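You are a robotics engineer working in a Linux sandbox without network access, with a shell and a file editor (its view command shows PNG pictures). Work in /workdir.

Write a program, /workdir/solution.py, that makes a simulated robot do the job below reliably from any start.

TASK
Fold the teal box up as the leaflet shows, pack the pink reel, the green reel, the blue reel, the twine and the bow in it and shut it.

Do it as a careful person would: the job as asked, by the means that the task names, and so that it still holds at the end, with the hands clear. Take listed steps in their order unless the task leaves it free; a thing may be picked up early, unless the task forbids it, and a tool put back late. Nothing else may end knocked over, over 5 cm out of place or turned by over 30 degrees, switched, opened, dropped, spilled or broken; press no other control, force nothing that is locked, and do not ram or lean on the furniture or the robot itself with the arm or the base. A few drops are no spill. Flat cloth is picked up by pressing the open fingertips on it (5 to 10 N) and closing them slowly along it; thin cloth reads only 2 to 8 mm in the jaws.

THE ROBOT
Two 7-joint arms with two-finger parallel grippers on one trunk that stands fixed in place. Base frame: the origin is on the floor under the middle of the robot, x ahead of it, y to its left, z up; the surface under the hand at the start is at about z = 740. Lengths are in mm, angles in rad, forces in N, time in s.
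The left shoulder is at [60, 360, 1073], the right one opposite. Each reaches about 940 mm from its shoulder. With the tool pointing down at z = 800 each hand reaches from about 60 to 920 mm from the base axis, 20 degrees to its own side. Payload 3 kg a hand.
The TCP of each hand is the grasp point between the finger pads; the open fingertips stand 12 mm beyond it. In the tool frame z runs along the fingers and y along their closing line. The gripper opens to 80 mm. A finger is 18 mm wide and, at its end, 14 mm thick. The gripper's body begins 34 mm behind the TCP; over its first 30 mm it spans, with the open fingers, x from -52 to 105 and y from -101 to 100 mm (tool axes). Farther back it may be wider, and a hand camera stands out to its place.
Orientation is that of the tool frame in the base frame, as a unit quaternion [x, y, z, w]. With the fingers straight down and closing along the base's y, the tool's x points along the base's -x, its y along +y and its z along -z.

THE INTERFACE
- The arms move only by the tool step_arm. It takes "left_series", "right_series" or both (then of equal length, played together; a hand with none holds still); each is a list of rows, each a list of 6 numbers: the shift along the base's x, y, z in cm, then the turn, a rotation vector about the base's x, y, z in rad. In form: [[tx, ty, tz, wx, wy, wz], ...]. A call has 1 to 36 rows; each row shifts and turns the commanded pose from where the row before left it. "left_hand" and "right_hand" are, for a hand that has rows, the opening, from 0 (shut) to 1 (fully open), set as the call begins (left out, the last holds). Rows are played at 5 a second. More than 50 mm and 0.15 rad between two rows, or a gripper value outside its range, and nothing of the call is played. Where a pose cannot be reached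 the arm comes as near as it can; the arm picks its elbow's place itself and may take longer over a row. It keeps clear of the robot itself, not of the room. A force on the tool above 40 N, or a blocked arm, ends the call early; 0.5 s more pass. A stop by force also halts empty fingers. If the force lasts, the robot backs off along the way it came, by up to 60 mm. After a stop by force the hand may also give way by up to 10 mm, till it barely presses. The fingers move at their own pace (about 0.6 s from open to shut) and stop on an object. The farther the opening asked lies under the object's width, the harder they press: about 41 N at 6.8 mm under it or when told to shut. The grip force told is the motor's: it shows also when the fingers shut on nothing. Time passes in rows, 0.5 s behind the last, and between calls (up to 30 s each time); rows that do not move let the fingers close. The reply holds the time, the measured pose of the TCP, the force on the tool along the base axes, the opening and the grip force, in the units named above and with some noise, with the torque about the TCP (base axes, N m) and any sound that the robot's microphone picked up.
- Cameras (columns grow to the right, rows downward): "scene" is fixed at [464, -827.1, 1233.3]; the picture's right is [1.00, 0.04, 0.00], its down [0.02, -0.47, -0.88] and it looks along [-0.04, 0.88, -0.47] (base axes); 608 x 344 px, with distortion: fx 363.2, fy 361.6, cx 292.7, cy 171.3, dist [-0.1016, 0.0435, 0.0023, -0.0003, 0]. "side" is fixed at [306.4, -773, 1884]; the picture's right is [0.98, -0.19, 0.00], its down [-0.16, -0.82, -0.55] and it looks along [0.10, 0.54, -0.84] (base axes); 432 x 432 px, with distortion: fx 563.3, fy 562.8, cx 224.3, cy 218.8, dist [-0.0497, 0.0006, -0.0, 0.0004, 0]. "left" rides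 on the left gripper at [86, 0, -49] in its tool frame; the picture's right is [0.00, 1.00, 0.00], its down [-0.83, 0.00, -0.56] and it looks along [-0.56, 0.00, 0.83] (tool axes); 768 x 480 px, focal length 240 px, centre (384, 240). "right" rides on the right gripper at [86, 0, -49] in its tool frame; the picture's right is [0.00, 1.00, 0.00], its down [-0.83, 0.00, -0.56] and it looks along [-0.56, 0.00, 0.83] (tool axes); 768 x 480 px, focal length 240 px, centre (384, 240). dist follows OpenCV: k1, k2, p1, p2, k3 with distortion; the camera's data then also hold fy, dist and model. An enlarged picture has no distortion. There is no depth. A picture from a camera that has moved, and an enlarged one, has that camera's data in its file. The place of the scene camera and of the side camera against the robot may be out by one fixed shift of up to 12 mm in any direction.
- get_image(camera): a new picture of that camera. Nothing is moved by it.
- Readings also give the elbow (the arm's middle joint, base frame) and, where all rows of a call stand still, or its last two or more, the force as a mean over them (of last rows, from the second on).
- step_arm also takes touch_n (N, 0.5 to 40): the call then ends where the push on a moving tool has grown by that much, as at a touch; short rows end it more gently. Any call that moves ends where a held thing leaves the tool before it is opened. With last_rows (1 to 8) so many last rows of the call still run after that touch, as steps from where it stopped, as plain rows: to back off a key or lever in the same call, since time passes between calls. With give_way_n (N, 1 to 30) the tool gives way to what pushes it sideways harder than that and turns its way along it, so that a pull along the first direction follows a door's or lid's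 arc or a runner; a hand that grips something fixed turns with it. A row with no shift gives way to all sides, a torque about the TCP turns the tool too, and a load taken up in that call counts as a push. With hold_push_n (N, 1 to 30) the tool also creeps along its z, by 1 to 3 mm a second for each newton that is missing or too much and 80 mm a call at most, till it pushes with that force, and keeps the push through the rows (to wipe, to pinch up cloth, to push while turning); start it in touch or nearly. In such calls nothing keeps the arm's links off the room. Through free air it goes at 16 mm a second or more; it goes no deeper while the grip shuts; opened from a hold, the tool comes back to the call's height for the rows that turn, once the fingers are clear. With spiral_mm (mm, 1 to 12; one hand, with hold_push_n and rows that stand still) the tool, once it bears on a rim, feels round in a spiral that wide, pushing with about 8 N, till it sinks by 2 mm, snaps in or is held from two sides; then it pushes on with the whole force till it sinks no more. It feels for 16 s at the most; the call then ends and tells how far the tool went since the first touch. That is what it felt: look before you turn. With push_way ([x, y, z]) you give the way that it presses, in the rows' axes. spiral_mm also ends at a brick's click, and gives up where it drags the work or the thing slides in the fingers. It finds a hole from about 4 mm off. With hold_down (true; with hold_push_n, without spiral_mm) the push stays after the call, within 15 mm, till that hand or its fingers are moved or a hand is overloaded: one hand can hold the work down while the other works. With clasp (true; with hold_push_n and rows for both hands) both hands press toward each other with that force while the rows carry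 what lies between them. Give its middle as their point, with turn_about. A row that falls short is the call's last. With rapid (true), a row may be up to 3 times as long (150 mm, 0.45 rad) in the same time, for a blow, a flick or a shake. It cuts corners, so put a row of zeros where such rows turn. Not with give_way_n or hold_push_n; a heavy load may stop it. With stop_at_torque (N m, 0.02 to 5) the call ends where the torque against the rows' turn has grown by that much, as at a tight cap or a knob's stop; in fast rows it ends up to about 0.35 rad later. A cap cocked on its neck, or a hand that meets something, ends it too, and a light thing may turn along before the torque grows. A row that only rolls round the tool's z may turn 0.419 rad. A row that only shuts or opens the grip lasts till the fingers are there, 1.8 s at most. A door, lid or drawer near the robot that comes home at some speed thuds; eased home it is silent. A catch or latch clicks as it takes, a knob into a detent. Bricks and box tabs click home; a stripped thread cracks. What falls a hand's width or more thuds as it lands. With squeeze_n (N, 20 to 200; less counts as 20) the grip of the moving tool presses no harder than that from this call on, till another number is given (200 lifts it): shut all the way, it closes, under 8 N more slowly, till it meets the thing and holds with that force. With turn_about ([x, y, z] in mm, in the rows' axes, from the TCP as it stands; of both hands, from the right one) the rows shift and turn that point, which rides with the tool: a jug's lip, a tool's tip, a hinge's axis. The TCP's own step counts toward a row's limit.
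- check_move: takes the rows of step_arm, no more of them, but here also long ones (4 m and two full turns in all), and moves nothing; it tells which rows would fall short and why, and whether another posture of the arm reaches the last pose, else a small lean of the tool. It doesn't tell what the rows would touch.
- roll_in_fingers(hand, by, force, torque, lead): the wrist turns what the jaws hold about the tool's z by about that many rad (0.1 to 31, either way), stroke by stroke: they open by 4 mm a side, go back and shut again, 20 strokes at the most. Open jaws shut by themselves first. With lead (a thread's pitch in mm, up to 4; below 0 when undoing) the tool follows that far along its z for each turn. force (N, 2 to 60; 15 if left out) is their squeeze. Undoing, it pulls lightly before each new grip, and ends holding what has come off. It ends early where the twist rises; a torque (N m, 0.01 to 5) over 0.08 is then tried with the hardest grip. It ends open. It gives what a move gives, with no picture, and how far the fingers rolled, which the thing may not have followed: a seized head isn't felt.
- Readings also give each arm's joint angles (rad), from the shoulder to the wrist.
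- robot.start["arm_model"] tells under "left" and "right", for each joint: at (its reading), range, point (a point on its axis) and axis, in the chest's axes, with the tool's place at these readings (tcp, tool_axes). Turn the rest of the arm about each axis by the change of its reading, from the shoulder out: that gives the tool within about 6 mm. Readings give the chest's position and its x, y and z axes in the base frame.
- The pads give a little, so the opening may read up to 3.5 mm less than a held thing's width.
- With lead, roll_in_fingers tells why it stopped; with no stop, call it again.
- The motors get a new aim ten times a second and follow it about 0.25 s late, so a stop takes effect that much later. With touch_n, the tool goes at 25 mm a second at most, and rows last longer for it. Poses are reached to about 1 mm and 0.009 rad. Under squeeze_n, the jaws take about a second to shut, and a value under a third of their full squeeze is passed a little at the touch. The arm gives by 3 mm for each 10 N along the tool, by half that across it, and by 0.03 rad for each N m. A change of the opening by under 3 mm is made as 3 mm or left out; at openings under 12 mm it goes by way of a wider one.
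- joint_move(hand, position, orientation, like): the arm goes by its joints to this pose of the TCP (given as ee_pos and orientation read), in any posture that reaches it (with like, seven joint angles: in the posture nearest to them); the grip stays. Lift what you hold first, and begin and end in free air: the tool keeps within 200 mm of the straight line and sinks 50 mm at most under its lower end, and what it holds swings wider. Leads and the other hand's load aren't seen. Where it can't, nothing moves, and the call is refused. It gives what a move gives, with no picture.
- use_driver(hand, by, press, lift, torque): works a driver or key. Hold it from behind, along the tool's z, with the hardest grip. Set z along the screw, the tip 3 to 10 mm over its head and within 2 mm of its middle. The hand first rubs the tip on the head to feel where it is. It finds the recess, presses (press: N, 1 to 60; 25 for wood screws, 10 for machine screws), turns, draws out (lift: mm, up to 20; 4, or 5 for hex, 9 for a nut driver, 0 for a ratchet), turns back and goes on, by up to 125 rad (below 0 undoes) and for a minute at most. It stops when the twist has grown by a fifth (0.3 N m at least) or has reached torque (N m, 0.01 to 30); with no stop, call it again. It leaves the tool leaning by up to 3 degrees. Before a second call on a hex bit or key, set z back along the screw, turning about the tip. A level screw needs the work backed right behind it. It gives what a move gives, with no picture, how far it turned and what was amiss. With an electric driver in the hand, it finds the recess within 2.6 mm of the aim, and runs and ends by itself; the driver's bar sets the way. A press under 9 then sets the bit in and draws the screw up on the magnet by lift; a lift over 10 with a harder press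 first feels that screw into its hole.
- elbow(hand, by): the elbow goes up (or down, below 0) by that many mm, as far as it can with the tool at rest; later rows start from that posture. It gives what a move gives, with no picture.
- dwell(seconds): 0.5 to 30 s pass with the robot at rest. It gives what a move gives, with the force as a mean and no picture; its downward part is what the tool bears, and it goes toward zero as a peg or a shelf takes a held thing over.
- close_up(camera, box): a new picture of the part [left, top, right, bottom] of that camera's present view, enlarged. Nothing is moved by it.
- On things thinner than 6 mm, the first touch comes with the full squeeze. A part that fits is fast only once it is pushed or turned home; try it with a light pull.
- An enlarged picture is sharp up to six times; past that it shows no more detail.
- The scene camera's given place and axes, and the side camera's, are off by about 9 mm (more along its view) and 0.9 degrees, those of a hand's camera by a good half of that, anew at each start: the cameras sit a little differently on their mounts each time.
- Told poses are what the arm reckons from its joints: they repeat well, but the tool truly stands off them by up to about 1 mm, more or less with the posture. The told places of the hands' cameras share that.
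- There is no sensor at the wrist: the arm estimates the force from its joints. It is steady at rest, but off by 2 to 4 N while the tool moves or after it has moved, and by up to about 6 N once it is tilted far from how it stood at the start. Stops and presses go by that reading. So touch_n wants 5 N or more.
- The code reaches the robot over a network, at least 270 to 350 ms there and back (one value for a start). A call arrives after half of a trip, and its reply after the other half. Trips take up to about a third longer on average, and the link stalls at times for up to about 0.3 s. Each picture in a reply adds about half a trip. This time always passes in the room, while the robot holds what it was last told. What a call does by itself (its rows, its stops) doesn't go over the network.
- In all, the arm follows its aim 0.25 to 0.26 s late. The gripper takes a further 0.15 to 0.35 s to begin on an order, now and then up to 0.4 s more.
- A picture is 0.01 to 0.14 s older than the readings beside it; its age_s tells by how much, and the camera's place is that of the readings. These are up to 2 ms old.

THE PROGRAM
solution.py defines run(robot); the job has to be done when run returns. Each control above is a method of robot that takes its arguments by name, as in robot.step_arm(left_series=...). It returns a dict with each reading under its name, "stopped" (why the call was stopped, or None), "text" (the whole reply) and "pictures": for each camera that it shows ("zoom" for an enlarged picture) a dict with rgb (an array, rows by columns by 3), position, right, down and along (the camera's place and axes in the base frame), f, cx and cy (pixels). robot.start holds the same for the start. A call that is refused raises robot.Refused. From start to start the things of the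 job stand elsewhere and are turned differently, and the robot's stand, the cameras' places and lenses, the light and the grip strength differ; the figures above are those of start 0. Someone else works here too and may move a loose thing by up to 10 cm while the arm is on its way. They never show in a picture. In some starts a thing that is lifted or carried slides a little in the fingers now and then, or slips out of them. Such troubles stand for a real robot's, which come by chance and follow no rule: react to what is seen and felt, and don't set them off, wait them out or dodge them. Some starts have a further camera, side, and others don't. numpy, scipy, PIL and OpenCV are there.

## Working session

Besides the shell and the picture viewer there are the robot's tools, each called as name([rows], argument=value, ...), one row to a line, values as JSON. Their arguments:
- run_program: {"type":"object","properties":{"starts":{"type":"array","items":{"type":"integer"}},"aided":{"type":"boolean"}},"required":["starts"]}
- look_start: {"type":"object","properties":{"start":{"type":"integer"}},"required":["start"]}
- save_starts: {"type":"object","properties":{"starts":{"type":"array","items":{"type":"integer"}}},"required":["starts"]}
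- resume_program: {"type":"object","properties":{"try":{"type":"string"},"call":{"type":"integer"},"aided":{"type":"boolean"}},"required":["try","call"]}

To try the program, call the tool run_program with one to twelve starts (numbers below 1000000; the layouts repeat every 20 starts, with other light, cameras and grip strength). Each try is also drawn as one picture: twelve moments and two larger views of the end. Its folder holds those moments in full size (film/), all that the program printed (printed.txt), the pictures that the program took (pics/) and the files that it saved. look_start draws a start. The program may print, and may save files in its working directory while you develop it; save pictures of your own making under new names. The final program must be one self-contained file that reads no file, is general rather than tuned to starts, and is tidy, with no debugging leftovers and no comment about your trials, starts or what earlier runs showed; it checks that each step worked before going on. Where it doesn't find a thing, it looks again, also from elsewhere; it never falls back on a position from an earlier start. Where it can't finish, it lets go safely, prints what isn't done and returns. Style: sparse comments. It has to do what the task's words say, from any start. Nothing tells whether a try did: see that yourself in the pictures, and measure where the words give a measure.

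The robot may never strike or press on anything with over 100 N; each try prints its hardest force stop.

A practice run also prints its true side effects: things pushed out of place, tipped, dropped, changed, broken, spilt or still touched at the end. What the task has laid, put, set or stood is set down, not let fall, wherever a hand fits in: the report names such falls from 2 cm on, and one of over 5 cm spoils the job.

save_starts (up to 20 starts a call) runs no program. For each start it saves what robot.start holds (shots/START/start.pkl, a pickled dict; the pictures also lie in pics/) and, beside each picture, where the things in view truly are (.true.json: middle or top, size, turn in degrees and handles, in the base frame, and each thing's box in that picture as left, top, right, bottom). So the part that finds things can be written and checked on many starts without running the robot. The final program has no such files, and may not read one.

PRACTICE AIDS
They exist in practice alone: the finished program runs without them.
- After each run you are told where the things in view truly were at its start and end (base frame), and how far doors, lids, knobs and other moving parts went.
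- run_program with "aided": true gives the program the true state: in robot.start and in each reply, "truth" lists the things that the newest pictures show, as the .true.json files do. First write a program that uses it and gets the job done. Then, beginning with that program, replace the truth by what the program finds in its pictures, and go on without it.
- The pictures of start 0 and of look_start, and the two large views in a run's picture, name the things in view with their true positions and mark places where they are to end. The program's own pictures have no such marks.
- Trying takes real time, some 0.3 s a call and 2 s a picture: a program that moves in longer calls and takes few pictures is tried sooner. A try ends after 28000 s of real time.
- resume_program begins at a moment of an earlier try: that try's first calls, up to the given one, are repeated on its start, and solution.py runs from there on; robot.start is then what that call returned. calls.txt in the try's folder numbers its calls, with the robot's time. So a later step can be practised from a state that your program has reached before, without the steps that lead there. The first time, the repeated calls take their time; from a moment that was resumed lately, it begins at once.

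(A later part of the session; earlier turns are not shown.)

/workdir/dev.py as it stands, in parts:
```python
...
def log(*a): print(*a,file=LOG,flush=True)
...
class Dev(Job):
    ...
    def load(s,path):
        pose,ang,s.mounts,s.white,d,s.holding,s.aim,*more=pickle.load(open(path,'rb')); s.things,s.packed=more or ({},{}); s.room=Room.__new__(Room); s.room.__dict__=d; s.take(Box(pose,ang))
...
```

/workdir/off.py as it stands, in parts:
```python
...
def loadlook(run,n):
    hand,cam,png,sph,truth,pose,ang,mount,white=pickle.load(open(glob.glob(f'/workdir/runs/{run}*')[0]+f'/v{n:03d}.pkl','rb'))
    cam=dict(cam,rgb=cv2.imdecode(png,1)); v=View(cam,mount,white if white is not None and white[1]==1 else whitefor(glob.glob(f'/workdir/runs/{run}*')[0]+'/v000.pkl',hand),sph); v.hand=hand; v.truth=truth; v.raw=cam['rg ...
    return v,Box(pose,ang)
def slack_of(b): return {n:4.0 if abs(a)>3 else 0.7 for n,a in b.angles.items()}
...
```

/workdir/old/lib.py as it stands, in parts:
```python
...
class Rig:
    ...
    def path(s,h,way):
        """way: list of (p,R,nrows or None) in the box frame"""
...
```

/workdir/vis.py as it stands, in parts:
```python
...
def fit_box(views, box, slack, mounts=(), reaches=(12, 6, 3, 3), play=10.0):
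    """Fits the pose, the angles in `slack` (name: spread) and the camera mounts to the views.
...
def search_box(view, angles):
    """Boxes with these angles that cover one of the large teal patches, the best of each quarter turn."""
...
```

resume_program(try="079_start134", call=581, aided=true)

```text
start 134: the program ran to its end; ended at 1445 s after 107 calls; force stops 0; side effects: none; picture: runs/081_start134/film.png
truly, at the start (base frame, mm): teal box middle [537.0, -229.0, 741.0], turned 143.0 degrees; pink reel middle [498.0, 235.0, 757.0], turned 119.0 degrees; teal box inside top [536.0, -230.0, 743.0], turned 143.0 degrees; green reel middle [500.0, 144.0, 757.0], turned 119.0 degrees; blue reel middle [425.0, 194.0, 757.0], turned 119.0 degrees; twine middle [426.0, 104.0, 757.0], turned 119.0 degrees; bow middle [351.0, 154.0, 757.0], turned 119.0 degrees; gift wrap work board middle [444.0, 159.0, 744.0], turned 119.0 degrees; teal box front wall middle [600.0, -145.0, 741.0], turned to -0.0 degrees (shut 90.0, open 0.0); teal box left side middle [625.0, -296.0, 741.0], turned to 0.0 degrees (shut 90.0, open 0.0); teal box left front ear middle [689.0, -210.0, 741.0], turned to -0.0 degrees (shut 90.0, open 0.0); teal box wall top middle [617.0, -124.0, 741.0], turned to -0.0 degrees (shut 90.0, open 0.0); teal box inner wall middle [633.0, -103.0, 741.0], turned to 0.0 degrees (shut 90.0, open 0.0); box leaflet middle [838.0, -81.0, 873.0], turned -75.0 degrees; teal box back wall middle [473.0, -313.0, 741.0], turned to -0.0 degrees (shut 90.0, open 0.0); teal box right side middle [449.0, -163.0, 741.0], turned to 0.0 degrees (shut 90.0, open 0.0)
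truly, at the end (base frame, mm): teal box middle [544.0, -100.0, 741.0], turned 180.0 degrees; pink reel middle [509.0, -148.0, 752.0], turned 118.0 degrees; teal box inside top [544.0, -101.0, 743.0], turned 180.0 degrees; green reel middle [575.0, -153.0, 752.0], turned 134.0 degrees; blue reel middle [490.0, -88.0, 752.0], turned 119.0 degrees; twine middle [595.0, -90.0, 752.0], turned 118.0 degrees; bow middle [543.0, -61.0, 752.0], turned 118.0 degrees; teal box wall top middle [544.0, -21.0, 789.0], turned to 86.5 degrees (shut 90.0, open 0.0); teal box right front ear middle [487.0, -21.0, 765.0], turned to 89.6 degrees (shut 90.0, open 0.0); teal box lid middle [544.0, -107.0, 786.0], turned to 94.2 degrees (shut 90.0, open 0.0); teal box inner wall middle [544.0, -25.0, 766.0], turned to 92.6 degrees (shut 90.0, open 0.0); teal box front wall middle [544.0, -18.0, 765.0], turned to 89.4 degrees (shut 90.0, open 0.0); teal box lid flap middle [544.0, -29.0, 765.0], turned to 85.5 degrees (shut 90.0, open 0.0); teal box right lid wing middle [463.0, -104.0, 768.0], turned to 92.9 degrees (shut 90.0, open 0.0); teal box right side middle [457.0, -99.0, 765.0], turned to 89.4 degrees (shut 90.0, open 0.0); teal box left front ear middle [602.0, -22.0, 765.0], turned to 89.6 degrees (shut 90.0, open 0.0)
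truly, parts that move: teal box front wall turns from 90 (shut) to 0 (open) degrees: -0 at the start, -0 to 90.8 on the way, 89.4 at the end; teal box left side turns from 90 (shut) to 0 (open) degrees: 0 at the start, 0 to 157.8 on the way, 89.1 at the end; teal box left front ear turns from 90 (shut) to 0 (open) degrees: -0 at the start, -64.9 to 169.4 on the way, 89.6 at the end; teal box wall top turns from 90 (shut) to 0 (open) degrees: -0 at the start, -0 to 98.3 on the way, 86.5 at the end; teal box inner wall turns from 90 (shut) to 0 (open) degrees: 0 at the start, -1.3 to 106.5 on the way, 92.6 at the end; teal box back wall turns from 90 (shut) to 0 (open) degrees: -0 at the start, -1.1 to 90.6 on the way, 87.4 at the end; teal box right side turns from 90 (shut) to 0 (open) degrees: 0 at the start, 0 to 158.7 on the way, 89.4 at the end; teal box right back ear turns from 90 (shut) to 0 (open) degrees: 0 at the start, -69.1 to 172 on the way, 89.5 at the end
DONE t1445
```

```bash
cd /workdir && cut -c3-170 runs/081_start134/log.txt | sed -n 3,56p
```

```text
look v0 l moved[-0.1,0.3,-0.0] err[0.3,-0.5,-0.2] top=83/81 flap=50/50 inner=96/97 front=89/91 fe+=90/94 fe-=90/91 s+=89/88 s-=89/87 lid=5/10
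  t1303 sink L[-0.1,-78.4,75.3] e[-0.1,-0.4,0.3] F[-0.5,-0.4,-0.6] g80 
  t1306 go L[-0.4,-78.2,66.2] e[0.0,0.0,0.0] F[-0.4,-1.5,1.2] g80 touch
  t1310 go L[-0.6,-78.2,65.8] e[-1.6,1.1,-0.4] F[-1.3,-1.2,18.4] g80 
  t1313 hop r 3.9s sw38 e[0.2,-0.3,0.4] q[-1.7,0.7,1.4,2.3,-0.2,0.9,-3.2] 
  t1315 transit l[-0.5,-78.2,65.8] e[-1.5,1.1,-0.4] F[-1.2,-1.4,18.4] g80 R[0.5,334.6,200.6] e[0.5,-0.4,0.6] F[0.3,0.4,-0.6] g80 
look v1 r moved[-1.3,1.9,-0.6] err[1.6,-2.4,-0.8] top=83/81 inner=96/97 front=89/91 fe-=90/91 fe+=90/94 flap=50/50 s-=89/86 s+=89/89 be+=94/94
  t1320 sink l[-1.0,-76.3,65.8] e[-1.5,1.1,-0.4] F[-1.5,-1.4,18.0] g80 R[0.5,334.8,68.7] e[0.5,-0.3,0.3] F[0.1,2.1,0.7] g80 
  t1323 go l[-0.8,-77.8,65.5] e[-1.3,-0.4,-0.7] F[0.3,-3.5,17.4] g80 R[-0.7,290.0,79.1] e[-0.7,4.5,2.6] F[1.3,11.2,5.9] g79 
  t1323 peek front=91 inner=93 lid=15 flap=66 top=86 box[-1.6,-1.6,1.0] tilt0
  t1326 go l[-0.8,-77.8,65.5] e[-1.3,-0.4,-0.7] F[0.3,-3.5,17.4] g80 R[-0.5,278.1,94.0] e[-0.5,2.3,1.9] F[0.7,8.5,3.8] g79 
  t1326 peek front=91 inner=93 lid=14 flap=64 top=86 box[-1.6,-1.6,1.0] tilt0
  t1328 go l[-0.8,-77.8,65.5] e[-1.3,-0.4,-0.7] F[0.4,-3.4,17.5] g80 R[0.3,265.9,108.0] e[0.3,0.8,1.0] F[-2.5,3.5,2.2] g80 
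  t1328 peek front=91 inner=93 lid=11 flap=61 top=86 box[-1.6,-1.6,1.0] tilt0
  t1330 go l[-0.8,-77.8,65.5] e[-1.3,-0.4,-0.7] F[0.3,-3.3,17.2] g80 R[0.8,252.5,121.2] e[0.8,-0.4,0.4] F[1.2,3.9,-1.3] g80 
  t1330 peek front=91 inner=93 lid=10 flap=54 top=86 box[-1.6,-1.6,1.0] tilt0
  t1332 go l[-0.9,-77.8,65.5] e[-1.4,-0.4,-0.7] F[0.4,-3.2,17.3] g80 R[1.0,239.6,133.7] e[1.0,0.4,0.3] F[0.1,1.6,-1.4] g80 
  t1332 peek front=91 inner=93 lid=10 flap=51 top=86 box[-1.6,-1.6,1.0] tilt0
  t1335 go l[-0.9,-77.8,65.5] e[-1.4,-0.4,-0.7] F[0.2,-3.3,17.2] g80 R[1.1,224.1,144.9] e[1.1,-0.0,0.3] F[0.5,1.4,-1.4] g80 
  t1335 peek front=91 inner=93 lid=10 flap=50 top=86 box[-1.6,-1.6,1.0] tilt0
  t1337 go l[-0.9,-77.7,65.5] e[-1.4,-0.3,-0.7] F[0.1,-3.0,17.1] g80 R[0.3,207.5,154.3] e[0.3,-0.4,0.1] F[1.1,2.3,-2.0] g80 
  t1337 peek front=91 inner=93 lid=11 flap=50 top=86 box[-1.6,-1.6,1.0] tilt0
  t1339 go l[-0.9,-77.7,65.5] e[-1.4,-0.3,-0.7] F[0.3,-3.2,17.2] g80 R[0.5,190.7,162.4] e[0.5,0.1,0.2] F[0.6,2.9,-0.7] g80 
  t1339 peek front=91 inner=93 lid=12 flap=50 top=86 box[-1.6,-1.6,1.0] tilt0
  t1342 go l[-0.9,-77.7,65.5] e[-1.4,-0.3,-0.7] F[0.2,-3.1,17.3] g80 R[0.3,172.2,168.8] e[0.3,-0.3,0.4] F[0.7,1.7,-0.6] g80 
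  t1342 peek front=91 inner=93 lid=13 flap=50 top=86 box[-1.6,-1.6,1.0] tilt0
  t1344 go l[-0.9,-77.7,65.5] e[-1.4,-0.3,-0.7] F[0.3,-3.0,17.4] g80 R[-0.3,153.2,173.1] e[-0.3,-0.4,0.4] F[-1.0,1.8,0.5] g80 
  t1344 peek front=91 inner=93 lid=13 flap=50 top=86 box[-1.6,-1.6,1.0] tilt0
  t1346 go l[-0.9,-77.7,65.5] e[-1.4,-0.3,-0.7] F[0.1,-2.8,17.2] g80 R[-0.3,134.4,175.9] e[-0.3,0.2,0.8] F[0.5,2.0,0.1] g80 
  t1346 peek front=91 inner=93 lid=14 flap=50 top=86 box[-1.6,-1.6,1.0] tilt0
  t1349 go l[-1.0,-77.7,65.5] e[-1.5,-0.3,-0.7] F[0.2,-3.0,17.3] g80 R[-0.5,114.8,176.2] e[-0.5,0.1,0.7] F[-0.5,3.5,0.0] g80 
  t1349 peek front=91 inner=93 lid=14 flap=50 top=86 box[-1.6,-1.6,1.0] tilt0
  t1351 go l[-1.0,-77.6,65.5] e[-1.5,-0.2,-0.7] F[0.0,-2.7,16.9] g80 R[-0.3,98.6,174.0] e[-0.3,0.5,0.8] F[0.8,3.1,-0.2] g80 
  t1351 peek front=91 inner=93 lid=14 flap=50 top=86 box[-1.6,-1.6,1.0] tilt0
  t1353 go l[-1.0,-77.6,65.5] e[-1.5,-0.2,-0.7] F[0.1,-2.9,17.1] g80 R[-0.5,82.7,169.0] e[-0.5,-0.1,0.3] F[0.4,3.3,0.7] g80 
  t1353 peek front=91 inner=93 lid=20 flap=50 top=86 box[-1.6,-1.6,1.0] tilt0
  t1357 go l[-1.0,-77.6,65.5] e[-1.5,-0.2,-0.7] F[0.0,-2.8,17.1] g80 R[-0.7,96.5,109.6] e[-0.7,-0.1,1.3] F[-1.0,1.3,1.3] g80 
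  t1357 peek back=91 front=91 inner=93 lid=25 top=86 box[-1.6,-1.6,1.0] tilt0
  t1359 go l[-1.0,-77.6,65.5] e[-1.5,-0.2,-0.7] F[-0.2,-2.7,16.9] g80 R[-0.9,89.3,104.9] e[-0.9,0.5,0.7] F[0.3,4.1,3.4] g80 
  t1359 peek back=91 front=91 inner=93 lid=31 top=86 box[-1.6,-1.6,1.0] tilt0
  t1361 go l[-1.0,-77.6,65.5] e[-1.5,-0.2,-0.7] F[-0.1,-2.6,16.9] g80 R[-0.8,81.9,100.2] e[-0.8,0.5,0.9] F[-0.0,3.2,1.0] g80 
  t1361 peek back=91 front=91 inner=93 lid=37 top=86 box[-1.6,-1.6,1.0] tilt0
  t1363 go l[-1.0,-77.6,65.5] e[-1.5,-0.2,-0.7] F[0.0,-2.8,17.2] g80 R[-0.7,78.4,97.6] e[-0.7,0.4,1.0] F[-0.8,4.0,0.7] g80 
  t1363 peek back=91 front=91 inner=93 lid=40 top=86 box[-1.6,-1.6,1.0] tilt0
  t1366 go L[-0.3,-150.3,87.2] e[-0.3,-0.3,-7.8] F[-1.1,0.3,0.2] g35 r[-0.9,78.2,97.6] e[-0.9,0.2,1.0] F[-2.2,1.7,0.8] g80 
  t1367 go l[-0.1,-149.9,87.2] e[0.2,0.4,0.0] F[-1.1,0.4,-0.1] g30 R[-0.8,72.3,91.8] e[-0.8,0.5,0.9] F[-1.8,0.7,1.8] g80 
  t1367 peek back=91 front=89 inner=93 lid=44 top=86 box[-1.5,-3.6,1.0] tilt0
  t1369 go l[-0.2,-150.0,87.2] e[0.1,0.3,0.0] F[-1.1,0.4,-0.1] g30 R[-0.8,67.9,87.5] e[-0.8,0.1,1.0] F[-1.6,1.1,2.6] g80 
  t1369 peek back=91 front=89 inner=93 lid=48 top=86 box[-1.5,-4.6,1.0] tilt0
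  t1371 go l[-0.2,-150.0,87.2] e[0.1,0.3,0.0] F[-0.6,0.8,0.2] g30 R[-1.2,64.6,82.6] e[-1.2,0.4,0.7] F[1.3,0.4,1.7] g80 
  t1371 peek back=91 front=89 inner=93 lid=52 flap=50 top=86 box[-1.5,-4.6,1.0] tilt0
  t1373 go l[-0.1,-150.0,87.2] e[0.2,0.3,0.0] F[-0.6,0.8,0.2] g30 R[-0.9,61.0,77.8] e[-0.9,0.2,0.8] F[0.4,0.1,1.8] g80 
  t1373 peek back=91 front=89 inner=93 lid=56 flap=50 top=86 box[-1.5,-5.6,1.0] tilt0
  t1375 go l[-0.1,-150.0,87.2] e[0.2,0.3,0.0] F[-0.4,0.7,0.3] g30 R[-1.0,58.8,73.4] e[-1.0,0.6,1.0] F[-1.3,0.7,1.4] g80 
```

```bash
cd /workdir
for s in 128 130 131 136; do echo == $s; grep -n -B3 -A1 "passed its limit" runs/079_start$s/log.txt | cut -c1-230; done; grep -H "^!" runs/079*/log.txt | cut -c1-150
```

```text
== 128
303-    t937 transit l[-0.5,145.9,17.0] e[-4.3,1.7,-0.4] F[-6.8,3.1,23.3] g70 R[140.6,247.9,130.3] e[0.2,-0.1,0.3] F[-1.4,-1.2,-0.1] g0 
304-  look v46 r moved[-0.5,0.5,0.1] err[1.1,1.0,0.3] be-=93/93 be+=93/93 w-=95/96 flap=50/51 s-=89/87 s+=89/89
305-    t941 sink l[-0.6,146.3,17.0] e[-4.1,1.6,-0.4] F[-6.1,3.0,23.4] g70 R[141.1,247.7,16.3] e[0.7,-0.3,0.3] F[0.4,-1.2,-0.1] g0 
306:    t945 go l[-0.6,146.1,17.4] e[-4.1,1.4,0.0] F[-0.9,0.3,2.2] g70 R[140.8,248.4,12.7] e[0.0,0.0,0.0] F[-0.3,-0.7,-0.9] g0 stopped in row 13 (right hand): the force on the tool passed its limit at 40 N (the readings are from a
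307-! t945 a hand met more force than it should @do/fold_up/grip_edge
== 130
44-    t176 go L[125.1,-57.8,130.0] e[0.1,-0.2,0.0] F[0.4,0.0,-0.4] g0 r[-31.3,53.6,15.3] e[-1.7,-1.8,-0.6] F[-3.6,-1.5,22.9] g80 
45-  look v8 l moved[0.1,0.6,-0.3] err[1.7,1.9,0.0] fe+=-35/-35 s+=87/87 be+=-35/-33
46-STEP 1 the far side t178 [486.8,-217.2,161.0]
47:    t180 go R[-31.3,54.4,15.7] e[0.0,0.0,0.0] F[0.1,0.4,0.0] g80 stopped in row 2 (right hand): the force on the tool passed its limit at 40 N (the readings are from after the stop); the commanded pose is now the me
48-    t183 go R[-31.0,54.7,129.4] e[0.3,0.2,-0.6] F[-1.2,-0.2,-0.7] g80 
== 131
307-    t943 transit R[-0.0,295.8,130.2] e[-0.0,-0.2,0.2] F[1.6,0.3,1.4] g36 
308-  look v45 r moved[-4.5,2.0,-0.8] err[1.1,-1.2,0.0] flap=50/51 top=83/80 w-=95/95 w+=94/96 front=89/89 inner=96/97 fe-=90/91 fe+=90/91
309-    t947 sink R[0.0,295.7,27.6] e[0.0,-0.3,-0.4] F[-0.9,0.2,2.2] g36 
310:    t949 go R[-0.8,296.4,33.6] e[0.0,0.0,0.0] F[0.2,-0.0,4.7] g2 stopped in row 4 (right hand): the force on the tool passed its limit at 40 N (the readings are from after the stop); the commanded pose is now the me
311-    t951 go R[-0.4,296.1,31.8] e[0.4,-0.2,-1.8] F[-0.7,-0.8,0.8] g41 
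== 136
187-    t615 go L[-24.9,-70.5,58.7] e[0.1,-0.5,2.1] F[0.3,-3.8,4.9] g36 r[38.1,93.4,15.1] e[-1.0,1.4,-0.3] F[-1.2,4.4,19.2] g80 
188-    t616 go L[-25.0,-68.6,49.5] e[0.0,0.3,3.5] F[1.0,-2.5,6.6] g36 r[38.1,93.4,15.1] e[-1.0,1.4,-0.3] F[-1.1,4.6,18.7] g80 
189-    t618 go L[-24.7,-66.4,36.7] e[0.3,1.2,3.0] F[0.6,-0.5,4.1] g37 r[38.1,93.4,15.1] e[-1.0,1.4,-0.3] F[-1.1,3.9,19.4] g80 
190:    t619 go L[-24.5,-66.8,36.0] e[0.0,0.0,0.0] F[1.2,-1.7,0.7] g34 r[38.2,93.6,15.5] e[-0.9,1.6,0.1] F[-1.0,1.0,1.9] g80 stopped in row 2 (right hand): the force on the tool passed its limit at 44 N (the readings are from afte
191-    t620 go L[-24.4,-66.2,36.2] e[0.0,0.0,0.0] F[1.0,-0.6,-0.3] g34 r[38.2,93.4,15.4] e[-0.9,1.4,0.0] F[-0.8,1.1,1.6] g80 stopped in row 2 (left hand): the held thing left the tool; the commanded pose is now the measured one
runs/079_start128/log.txt:! t945 a hand met more force than it should @do/fold_up/grip_edge
runs/079_start130/log.txt:! t1438 the box is not where it was @do/look/look
runs/079_start130/log.txt:! t1491 the box was not found @recover/recover/find_box
runs/079_start130/log.txt:! t1532 the box was not found @recover/recover/find_box
runs/079_start130/log.txt:! t1569 the box was not found @recover/recover/find_box
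runs/079_start130/log.txt:! END the box was not found
runs/079_start131/log.txt:! t951 a hand met more force than it should @do/go/go
runs/079_start134/log.txt:! t1346 the box is not where it was @do/look/look
runs/079_start134/log.txt:! t1434 a hand met more force than it should @do/swing/go
runs/079_start134/log.txt:! t1485 the box is not where it was @make_room/slide/slide
runs/079_start134/log.txt:! t1572 a hand met more force than it should @do/swing/go
runs/079_start134/log.txt:! END a hand met more force than it should
```

```bash
cd /workdir && cat off.py | head -60; cat t18.py; for d in runs/075_* runs/079_* runs/071_*; do python3 - $d <<'EOF'
import pickle,sys,os
f=sys.argv[1]+'/state_16.pkl'
if os.path.exists(f):
    a=pickle.load(open(f,'rb'))[1]; print(sys.argv[1][5:],round(a['back'],1),round(a['lid'],1),round(a['back']+0.765*a['lid'],1))
EOF
done
```

```text
import pickle,glob,json,sys,time
for f in ('core','kin','vis','room'): exec(open(f'/workdir/{f}.py').read())
np.set_printoptions(precision=2,suppress=True,linewidth=170)
def whitefor(path,hand):
    return white_of(cv2.imdecode(pickle.load(open(path[:-8]+('v000.pkl' if hand==L else 'v001.pkl'),'rb'))[2],1))
def loadv(path,mounts=None):
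    hand,cam,png,sph,truth=pickle.load(open(path,'rb'))[:5]
    cam=dict(cam,rgb=cv2.imdecode(png,1))
    v=View(cam,(mounts or {}).get(hand,np.zeros(6)),whitefor(path,hand),sph); v.hand=hand; v.truth=truth; v.raw=cam['rgb']
    return v
def startv(s,hand):
    S=pickle.load(open(f'/workdir/shots/{s}/start.pkl','rb'))
    other=R if hand==L else L
    pose=lambda h:(np.array(S[h+'_ee_pos']),Rot.from_quat(S[h+'_orientation']).as_matrix())
    parts=[finger_spheres(*pose(h),80) for h in (L,R)]+[Arm(S,other).spheres(np.array(S[other+'_joint angles']))]
    v=View(S['pictures'][hand],np.zeros(6),white_of(S['pictures'][hand]['rgb']),[np.concatenate(c) for c in zip(*parts)]); v.hand=hand; v.raw=S['pictures'][hand]['rgb']
    return v
def save(ims,cols,name='pics/m.png'):
    ims=[np.ascontiguousarray(i) for i in ims]
    while len(ims)%cols: ims.append(np.zeros_like(ims[0]))
    cv2.imwrite(name,np.vstack([np.hstack(ims[i:i+cols]) for i in range(0,len(ims),cols)])[...,::-1])
def truth(s):
    return {t['name']:t for f in glob.glob(f'/workdir/shots/{s%20}/pics/*.true.json') for t in json.load(open(f))['things']}
def tbox(s):
    b=truth(s)['teal box']; return Box((*b['centre'][:2],b['yaw']))
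def roompic(room,s=None):
    im=np.zeros((*room.SHAPE,3),np.uint8); im[room.to_edge>0]=(170,170,170); im[room.to_thing<=0]=(60,60,220); im[room.to_tall<=0]=(220,60,60)
    if hasattr(room,'dbg'): im[room.dbg[2]]=im[room.dbg[2]]//2+np.array((0,70,70),np.uint8)
    if s is not None:
        T=truth(s)
        for n,col in (('box leaflet',(255,255,0)),('gift wrap work board',(0,255,0))):
            if n not in T: continue
            t=T[n]; c=vec(*t['centre'][:2]); r=turn(UP,t['yaw'])[:2,:2]
            P=np.array([c+r@(vec(a,b)*t['size'][:2]/2) for a,b in ((1,1),(1,-1),(-1,-1),(-1,1))])
            cv2.polylines(im,[np.round((P-room.CORNER)/4)[:,::-1].astype(np.int32)],True,col)
    return np.ascontiguousarray(im[::-1,::-1])
SURV={s:f'runs/061_start{s}' for s in (40,43,44,47,48,51,52,54,56,57,58,59)}; SURV.update({21:'runs/060_start21',26:'runs/060_start26'})
SURV.update({s:f'runs/066_start{s}' for s in (60,63,65,69,73,79)})
def survey(s):
    mounts={h:np.zeros(6) for h in (L,R)}
    vs=[loadv(f,mounts) for f in sorted(glob.glob(SURV[s]+'/v00[0-5].pkl'))]
    f=fit_box(vs,tbox(s),{},list(mounts.values()),(14,10,6,3,3)); box,q=f.box,f.good/(f.good+f.bad)
    return vs,box,q,mounts
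def loadlook(run,n):
    hand,cam,png,sph,truth,pose,ang,mount,white=pickle.load(open(glob.glob(f'/workdir/runs/{run}*')[0]+f'/v{n:03d}.pkl','rb'))
    cam=dict(cam,rgb=cv2.imdecode(png,1)); v=View(cam,mount,white if white is not None and white[1]==1 else whitefor(glob.glob(f'/workdir/runs/{run}*')[0]+'/v000.pkl',hand),sph); v.hand=hand; v.truth=truth; v.raw=cam['rgb']; v.white=white
    return v,Box(pose,ang)
def slack_of(b): return {n:4.0 if abs(a)>3 else 0.7 for n,a in b.angles.items()}
def overlay(v,box,gain=1.5):
    im=np.clip(v.raw*gain,0,255).astype(np.uint8); im[v.open==0]//=2
    for f in box.faces()[::2]: cv2.polylines(im,[np.round(v.project(f)*16).astype(np.int32)],True,(255,255,0),1,cv2.LINE_AA,4)
    (o,p,pix,n),t=match_outline(v,box,3)
    for u in pix: cv2.circle(im,tuple(np.round(u).astype(int).tolist()),2,(255,0,0),-1)
    P,tr,fo,off=v.dbg
    for u in P[tr&(~fo|(abs(off)>1.8))]: cv2.circle(im,tuple(np.round(u).astype(int).tolist()),3,(255,0,255),1)
    return im
from off import *
import re
names=list(THINGS); errs={n:[] for n in names}; miss=[]
for d in sorted(glob.glob('runs/07[15]_*')):
    L_=open(d+'/log.txt').read().split('\n'); run=d[5:]
    for i,l in enumerate(L_):
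        m=re.match(r'  look v(\d+) [lr] ',l)
        if m and re.search(r'transit [LR]\[-?[01]\.\d,-?1[12]\.\d,1[56]\d',L_[i-1]):
            v,b=loadlook(run,int(m[1]))
            for t in v.truth:
                if t['name'] in names and np.linalg.norm(np.array(t['centre'][:2])-b.pose[:2])<80:
                    f=find_thing(v,t['name'],CARD)
                    if not f or np.linalg.norm(f[0][:2]-t['centre'][:2])>8: miss.append((run,m[1],t['name'],len(f)))
                    else: errs[t['name']].append(np.linalg.norm(f[0][:2]-t['centre'][:2]))
print(miss)
for n,e in errs.items(): print(n,len(e),np.round([np.mean(e),np.max(e)],1))
075_start100 28.2 2.5 30.1
075_start104 24.5 10.8 32.7
075_start105 28.9 3.2 31.4
075_start106 18.6 14.2 29.4
075_start107 22.3 8.9 29.1
075_start108 23.4 12.0 32.6
075_start109 27.7 2.3 29.4
075_start113 28.5 2.8 30.6
079_start120 29.5 1.5 30.7
079_start128 22.0 11.5 30.9
079_start130 26.4 1.0 27.2
079_start131 21.7 10.1 29.4
079_start132 21.9 9.9 29.4
079_start134 22.3 10.4 30.2
079_start135 26.6 4.4 30.0
079_start136 28.5 1.3 29.5
079_start138 23.1 12.1 32.3
071_start81 22.8 10.2 30.7
071_start82 23.5 9.3 30.6
071_start93 26.5 3.3 29.0
071_start97 28.2 3.8 31.1
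071_start99 27.4 3.6 30.2
```

```bash
cd /workdir && cat > t21.py <<'EOF'
from off import *
import re
from multiprocessing import Pool
SHORT={'right side':('side',1),'left side':('side',-1),'right front ear':('front ear',1),'left front ear':('front ear',-1),'right back ear':('back ear',1),'left back ear':('back ear',-1),'front wall':'front','wall top':'top','inner wall':'inner','back wall':'back','lid':'lid','right lid wing':('wing',1),'left lid wing':('wing',-1),'lid flap':'flap'}
def one(a):
    run,n,step=a
    (v0,b),(v1,_)=loadlook(run,n-1),loadlook(run,n)
    views=[v0,v1]; t=time.time()
    fits=[fit_box(views,bx,slack_of(b),reaches=(14,10,6,4)) for v in views for bx in search_box(v,b.angles)]
    T=[t for v in views for t in v.truth if t['name']=='teal box'][0]
    ok=lambda f: np.linalg.norm(f.box.pose[:2]-T['centre'][:2])<6 and abs((f.box.pose[2]-T['yaw']+180)%360-180)<4
    g=[f for f in fits if ok(f)]; w=[f for f in fits if not ok(f)]
    s=lambda F: max([(int(f.good),int(f.bad)) for f in F],default=None)
    return f"{run} v{n} st{step} right{s(g)} wrong{s(w)} {time.time()-t:.1f}s"
jobs=[]
for d in sorted(glob.glob('runs/079_*')):
    step=-1
    for l in open(d+'/log.txt'):
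        if l.startswith('STEP'): step=int(l.split()[1])
        m=re.match(r'  find v(\d+)',l)
        if m and step>=0: jobs.append((d[5:],int(m[1]),step))
with Pool(4) as p:
    for r in p.map(one,jobs): print(r)
EOF
nproc; python3 t21.py
```

```text
2
079_start120 v8 st0 right(420, 2) wrong(182, 233) 2.1s
079_start120 v20 st3 right(449, 16) wrong(107, 376) 2.2s
079_start120 v38 st7 right(590, 7) wrong(138, 473) 3.2s
079_start128 v14 st2 right(483, 90) wrong(213, 382) 3.2s
079_start128 v32 st6 right(548, 89) wrong(98, 473) 2.8s
079_start128 v44 st9 right(566, 37) wrong(219, 480) 2.0s
079_start128 v48 st9 right(552, 39) wrong(225, 504) 3.1s
079_start130 v19 st4 right(550, 7) wrong(146, 408) 2.9s
079_start130 v32 st6 right(576, 18) wrong(156, 454) 3.2s
079_start130 v41 st8 right(565, 13) wrong(170, 381) 3.5s
079_start131 v11 st1 right(508, 9) wrong(163, 299) 3.0s
079_start131 v32 st6 right(593, 9) wrong(387, 218) 3.0s
079_start131 v47 st10 right(632, 19) wrong(323, 334) 2.8s
079_start132 v8 st0 right(435, 4) wrong(185, 250) 2.8s
079_start132 v14 st1 right(435, 63) wrong(146, 320) 2.8s
079_start132 v35 st6 right(584, 33) wrong(167, 448) 2.8s
079_start132 v44 st8 rightNone wrong(478, 78) 2.8s
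079_start132 v50 st9 right(577, 7) wrong(203, 388) 2.7s
079_start134 v8 st0 right(437, 1) wrong(187, 250) 2.7s
079_start134 v34 st6 right(577, 11) wrong(155, 449) 2.8s
079_start134 v74 st16 right(399, 234) wrong(176, 452) 2.3s
079_start134 v78 st16 rightNone wrong(282, 251) 2.6s
079_start134 v81 st16 right(346, 332) wrong(286, 242) 2.6s
079_start134 v85 st16 right(442, 270) wrong(271, 235) 2.6s
079_start135 v8 st0 right(497, 1) wrong(233, 264) 2.8s
079_start135 v14 st1 right(542, 29) wrong(214, 310) 2.8s
079_start135 v25 st4 right(470, 96) wrong(157, 391) 2.9s
079_start135 v40 st6 right(562, 36) wrong(398, 202) 2.8s
079_start135 v52 st9 right(580, 16) wrong(229, 424) 2.9s
079_start136 v8 st0 right(439, 3) wrong(173, 265) 2.8s
079_start136 v14 st1 right(375, 59) wrong(162, 205) 2.8s
079_start136 v25 st4 right(372, 57) wrong(69, 333) 2.6s
079_start136 v38 st6 right(470, 7) wrong(78, 350) 2.9s
079_start136 v44 st7 right(468, 62) wrong(73, 392) 2.8s
079_start136 v53 st9 right(566, 9) wrong(197, 416) 2.6s
079_start138 v11 st1 right(539, 18) wrong(179, 297) 2.3s
079_start138 v32 st6 right(594, 19) wrong(146, 417) 1.8s
079_start138 v41 st8 right(563, 22) wrong(145, 399) 1.3s
079_start138 v47 st9 right(574, 13) wrong(200, 370) 1.3s
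```

```bash
cd /workdir && grep -h -A4 "find v44" runs/079_start132/log.txt | cut -c1-220; grep -h "^  find" runs/079*/log.txt | awk '{print $4}' | tr '\n' ' '
```

```text
  find v44 moved[-143.4,19.5,13.5] err[-7.4,-0.1,-1.3] be+=93/94 be-=93/93 s+=90/87 top=82/80 s-=89/92 inner=97/97
 SLID [418.4,-100.1,178.7]
    t897 hop r 8.0s sw38 e[-0.1,-0.3,0.6] q[-2.3,0.7,1.9,2.7,-0.9,0.9,-1.2] 
    t898 transit R[0.1,375.6,190.6] e[0.1,-0.4,0.6] F[-0.1,-1.0,2.5] g80 
    t905 hop l 7.5s sw34 e[-0.2,0.3,-0.1] q[0.3,0.9,0.8,1.8,-0.7,0.5,-0.2] 
err[-4.7,7.9,-0.1] err[0.6,0.9,-0.9] err[1.1,1.1,-0.4] err[-0.6,1.4,-0.2] err[6.7,1.8,-0.2] err[-2.0,1.5,-0.2] err[-0.5,1.0,-0.0] err[1.0,1.2,0.3] err[0.4,1.0,0.2] err[3.6,-8.4,0.5] err[0.2,0.7,-0.3] err[0.7,1.3,0.2] err[0.3,0.9,0.0] err[2.0,-2.5,1.1] err[-0.7,-0.3,0.1] err[-1.0,-0.0,0.2] err[-1.1,-0.1,0.4] err[0.3,6.4,0.1] err[-0.7,-0.5,-0.7] err[-1.7,-0.6,-0.2] err[-0.7,-0.5,-0.4] err[-7.4,-0.1,-1.3] err[-1.2,0.8,-0.3] err[2.9,3.1,-0.4] err[0.2,0.5,0.1] err[-0.4,1.1,-0.1] err[0.0,0.5,0.1] err[6.7,-4.9,89.3] err[-0.2,-0.1,-0.2] err[0.1,0.1,0.3] err[2.7,5.9,0.6] err[0.0,1.0,-0.3] err[0.3,1.0,-0.1] err[-0.2,1.1,-0.4] err[0.5,1.8,-0.2] err[0.1,1.6,-0.2] err[0.6,0.8,-0.2] err[-1.0,-0.9,-0.2] err[-1.6,-0.2,-0.2] err[-1.7,0.3,-0.1] err[-1.7,-0.6,-0.1] err[-4.1,-0.2,-0.5] err[-1.6,-0.7,0.0] err[-1.3,13.6,0.1] err[-0.6,-0.0,0.3] err[0.1,-0.3,0.1] err[-0.3,-0.3,0.1] err[-0.5,-1.0,0.2] 
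```

```bash
cd /workdir && cat t17.py; python3 t17.py runs/079_* 2>&1 | cut -c1-250 | head -40
```

```text
import glob,pickle,numpy as np,sys,json
names=('pink reel','green reel','blue reel','twine','bow','gift wrap work board','box leaflet','yellow t-shirt','teal box')
for d in sorted(sum([glob.glob(f'runs/{p}_*') for p in sys.argv[1:]],[])):
    s=int(d.split('start')[1])%20; T={}
    for f in glob.glob(f'shots/{s}/pics/*.true.json'):
        j=json.load(open(f)); j=j if isinstance(j,list) else j.get('things',j)
        T.update({t['name']:np.array(t['centre']) for t in j if 'centre' in t})
    out=[]; held=[]
    for f in sorted(glob.glob(d+'/v*.pkl')):
        for t in pickle.load(open(f,'rb'))[4] or []:
            n=t['name']; c=np.array(t.get('centre',(0,0,0)))
            if n in names and n in T:
                if n=='teal box' and int(f[-7:-4])>6: continue
                if n in names[:5] and c[2]>790: held.append(f"{c[2]:.0f}/{t.get('tilt')}")
                if np.linalg.norm(c-T[n])>4 and (n not in names[:5] or 754<c[2]<760 or c[2]<751): out.append(f"{n}@{f[-7:-4]}:{np.round(c-T[n]).tolist()}"); T[n]=c
    print(d[5:],*out,'|',*held)
```

```bash
cd /workdir && python3 t17.py 079 2>&1 | cut -c1-330 | head -40
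```

```text
079_start120 | 814/0 814/0 814/0 815/0 814/0
079_start128 | 814/0 814/0 815/0 815/0 815/0
079_start130 | 813/0 814/0 814/0 814/0 813/0
079_start131 | 814/0 814/0 813/0 814/0 814/0
079_start132 | 813/0 814/0 814/0 814/0 814/0
079_start134 | 814/0 814/0 813/0 814/0 814/0
079_start135 | 814/0 814/0 814/0 815/0 814/0
079_start136 | 814/0 814/0 814/0 814/0 814/0
079_start138 | 815/0 816/0 809/0 815/0 815/0
```

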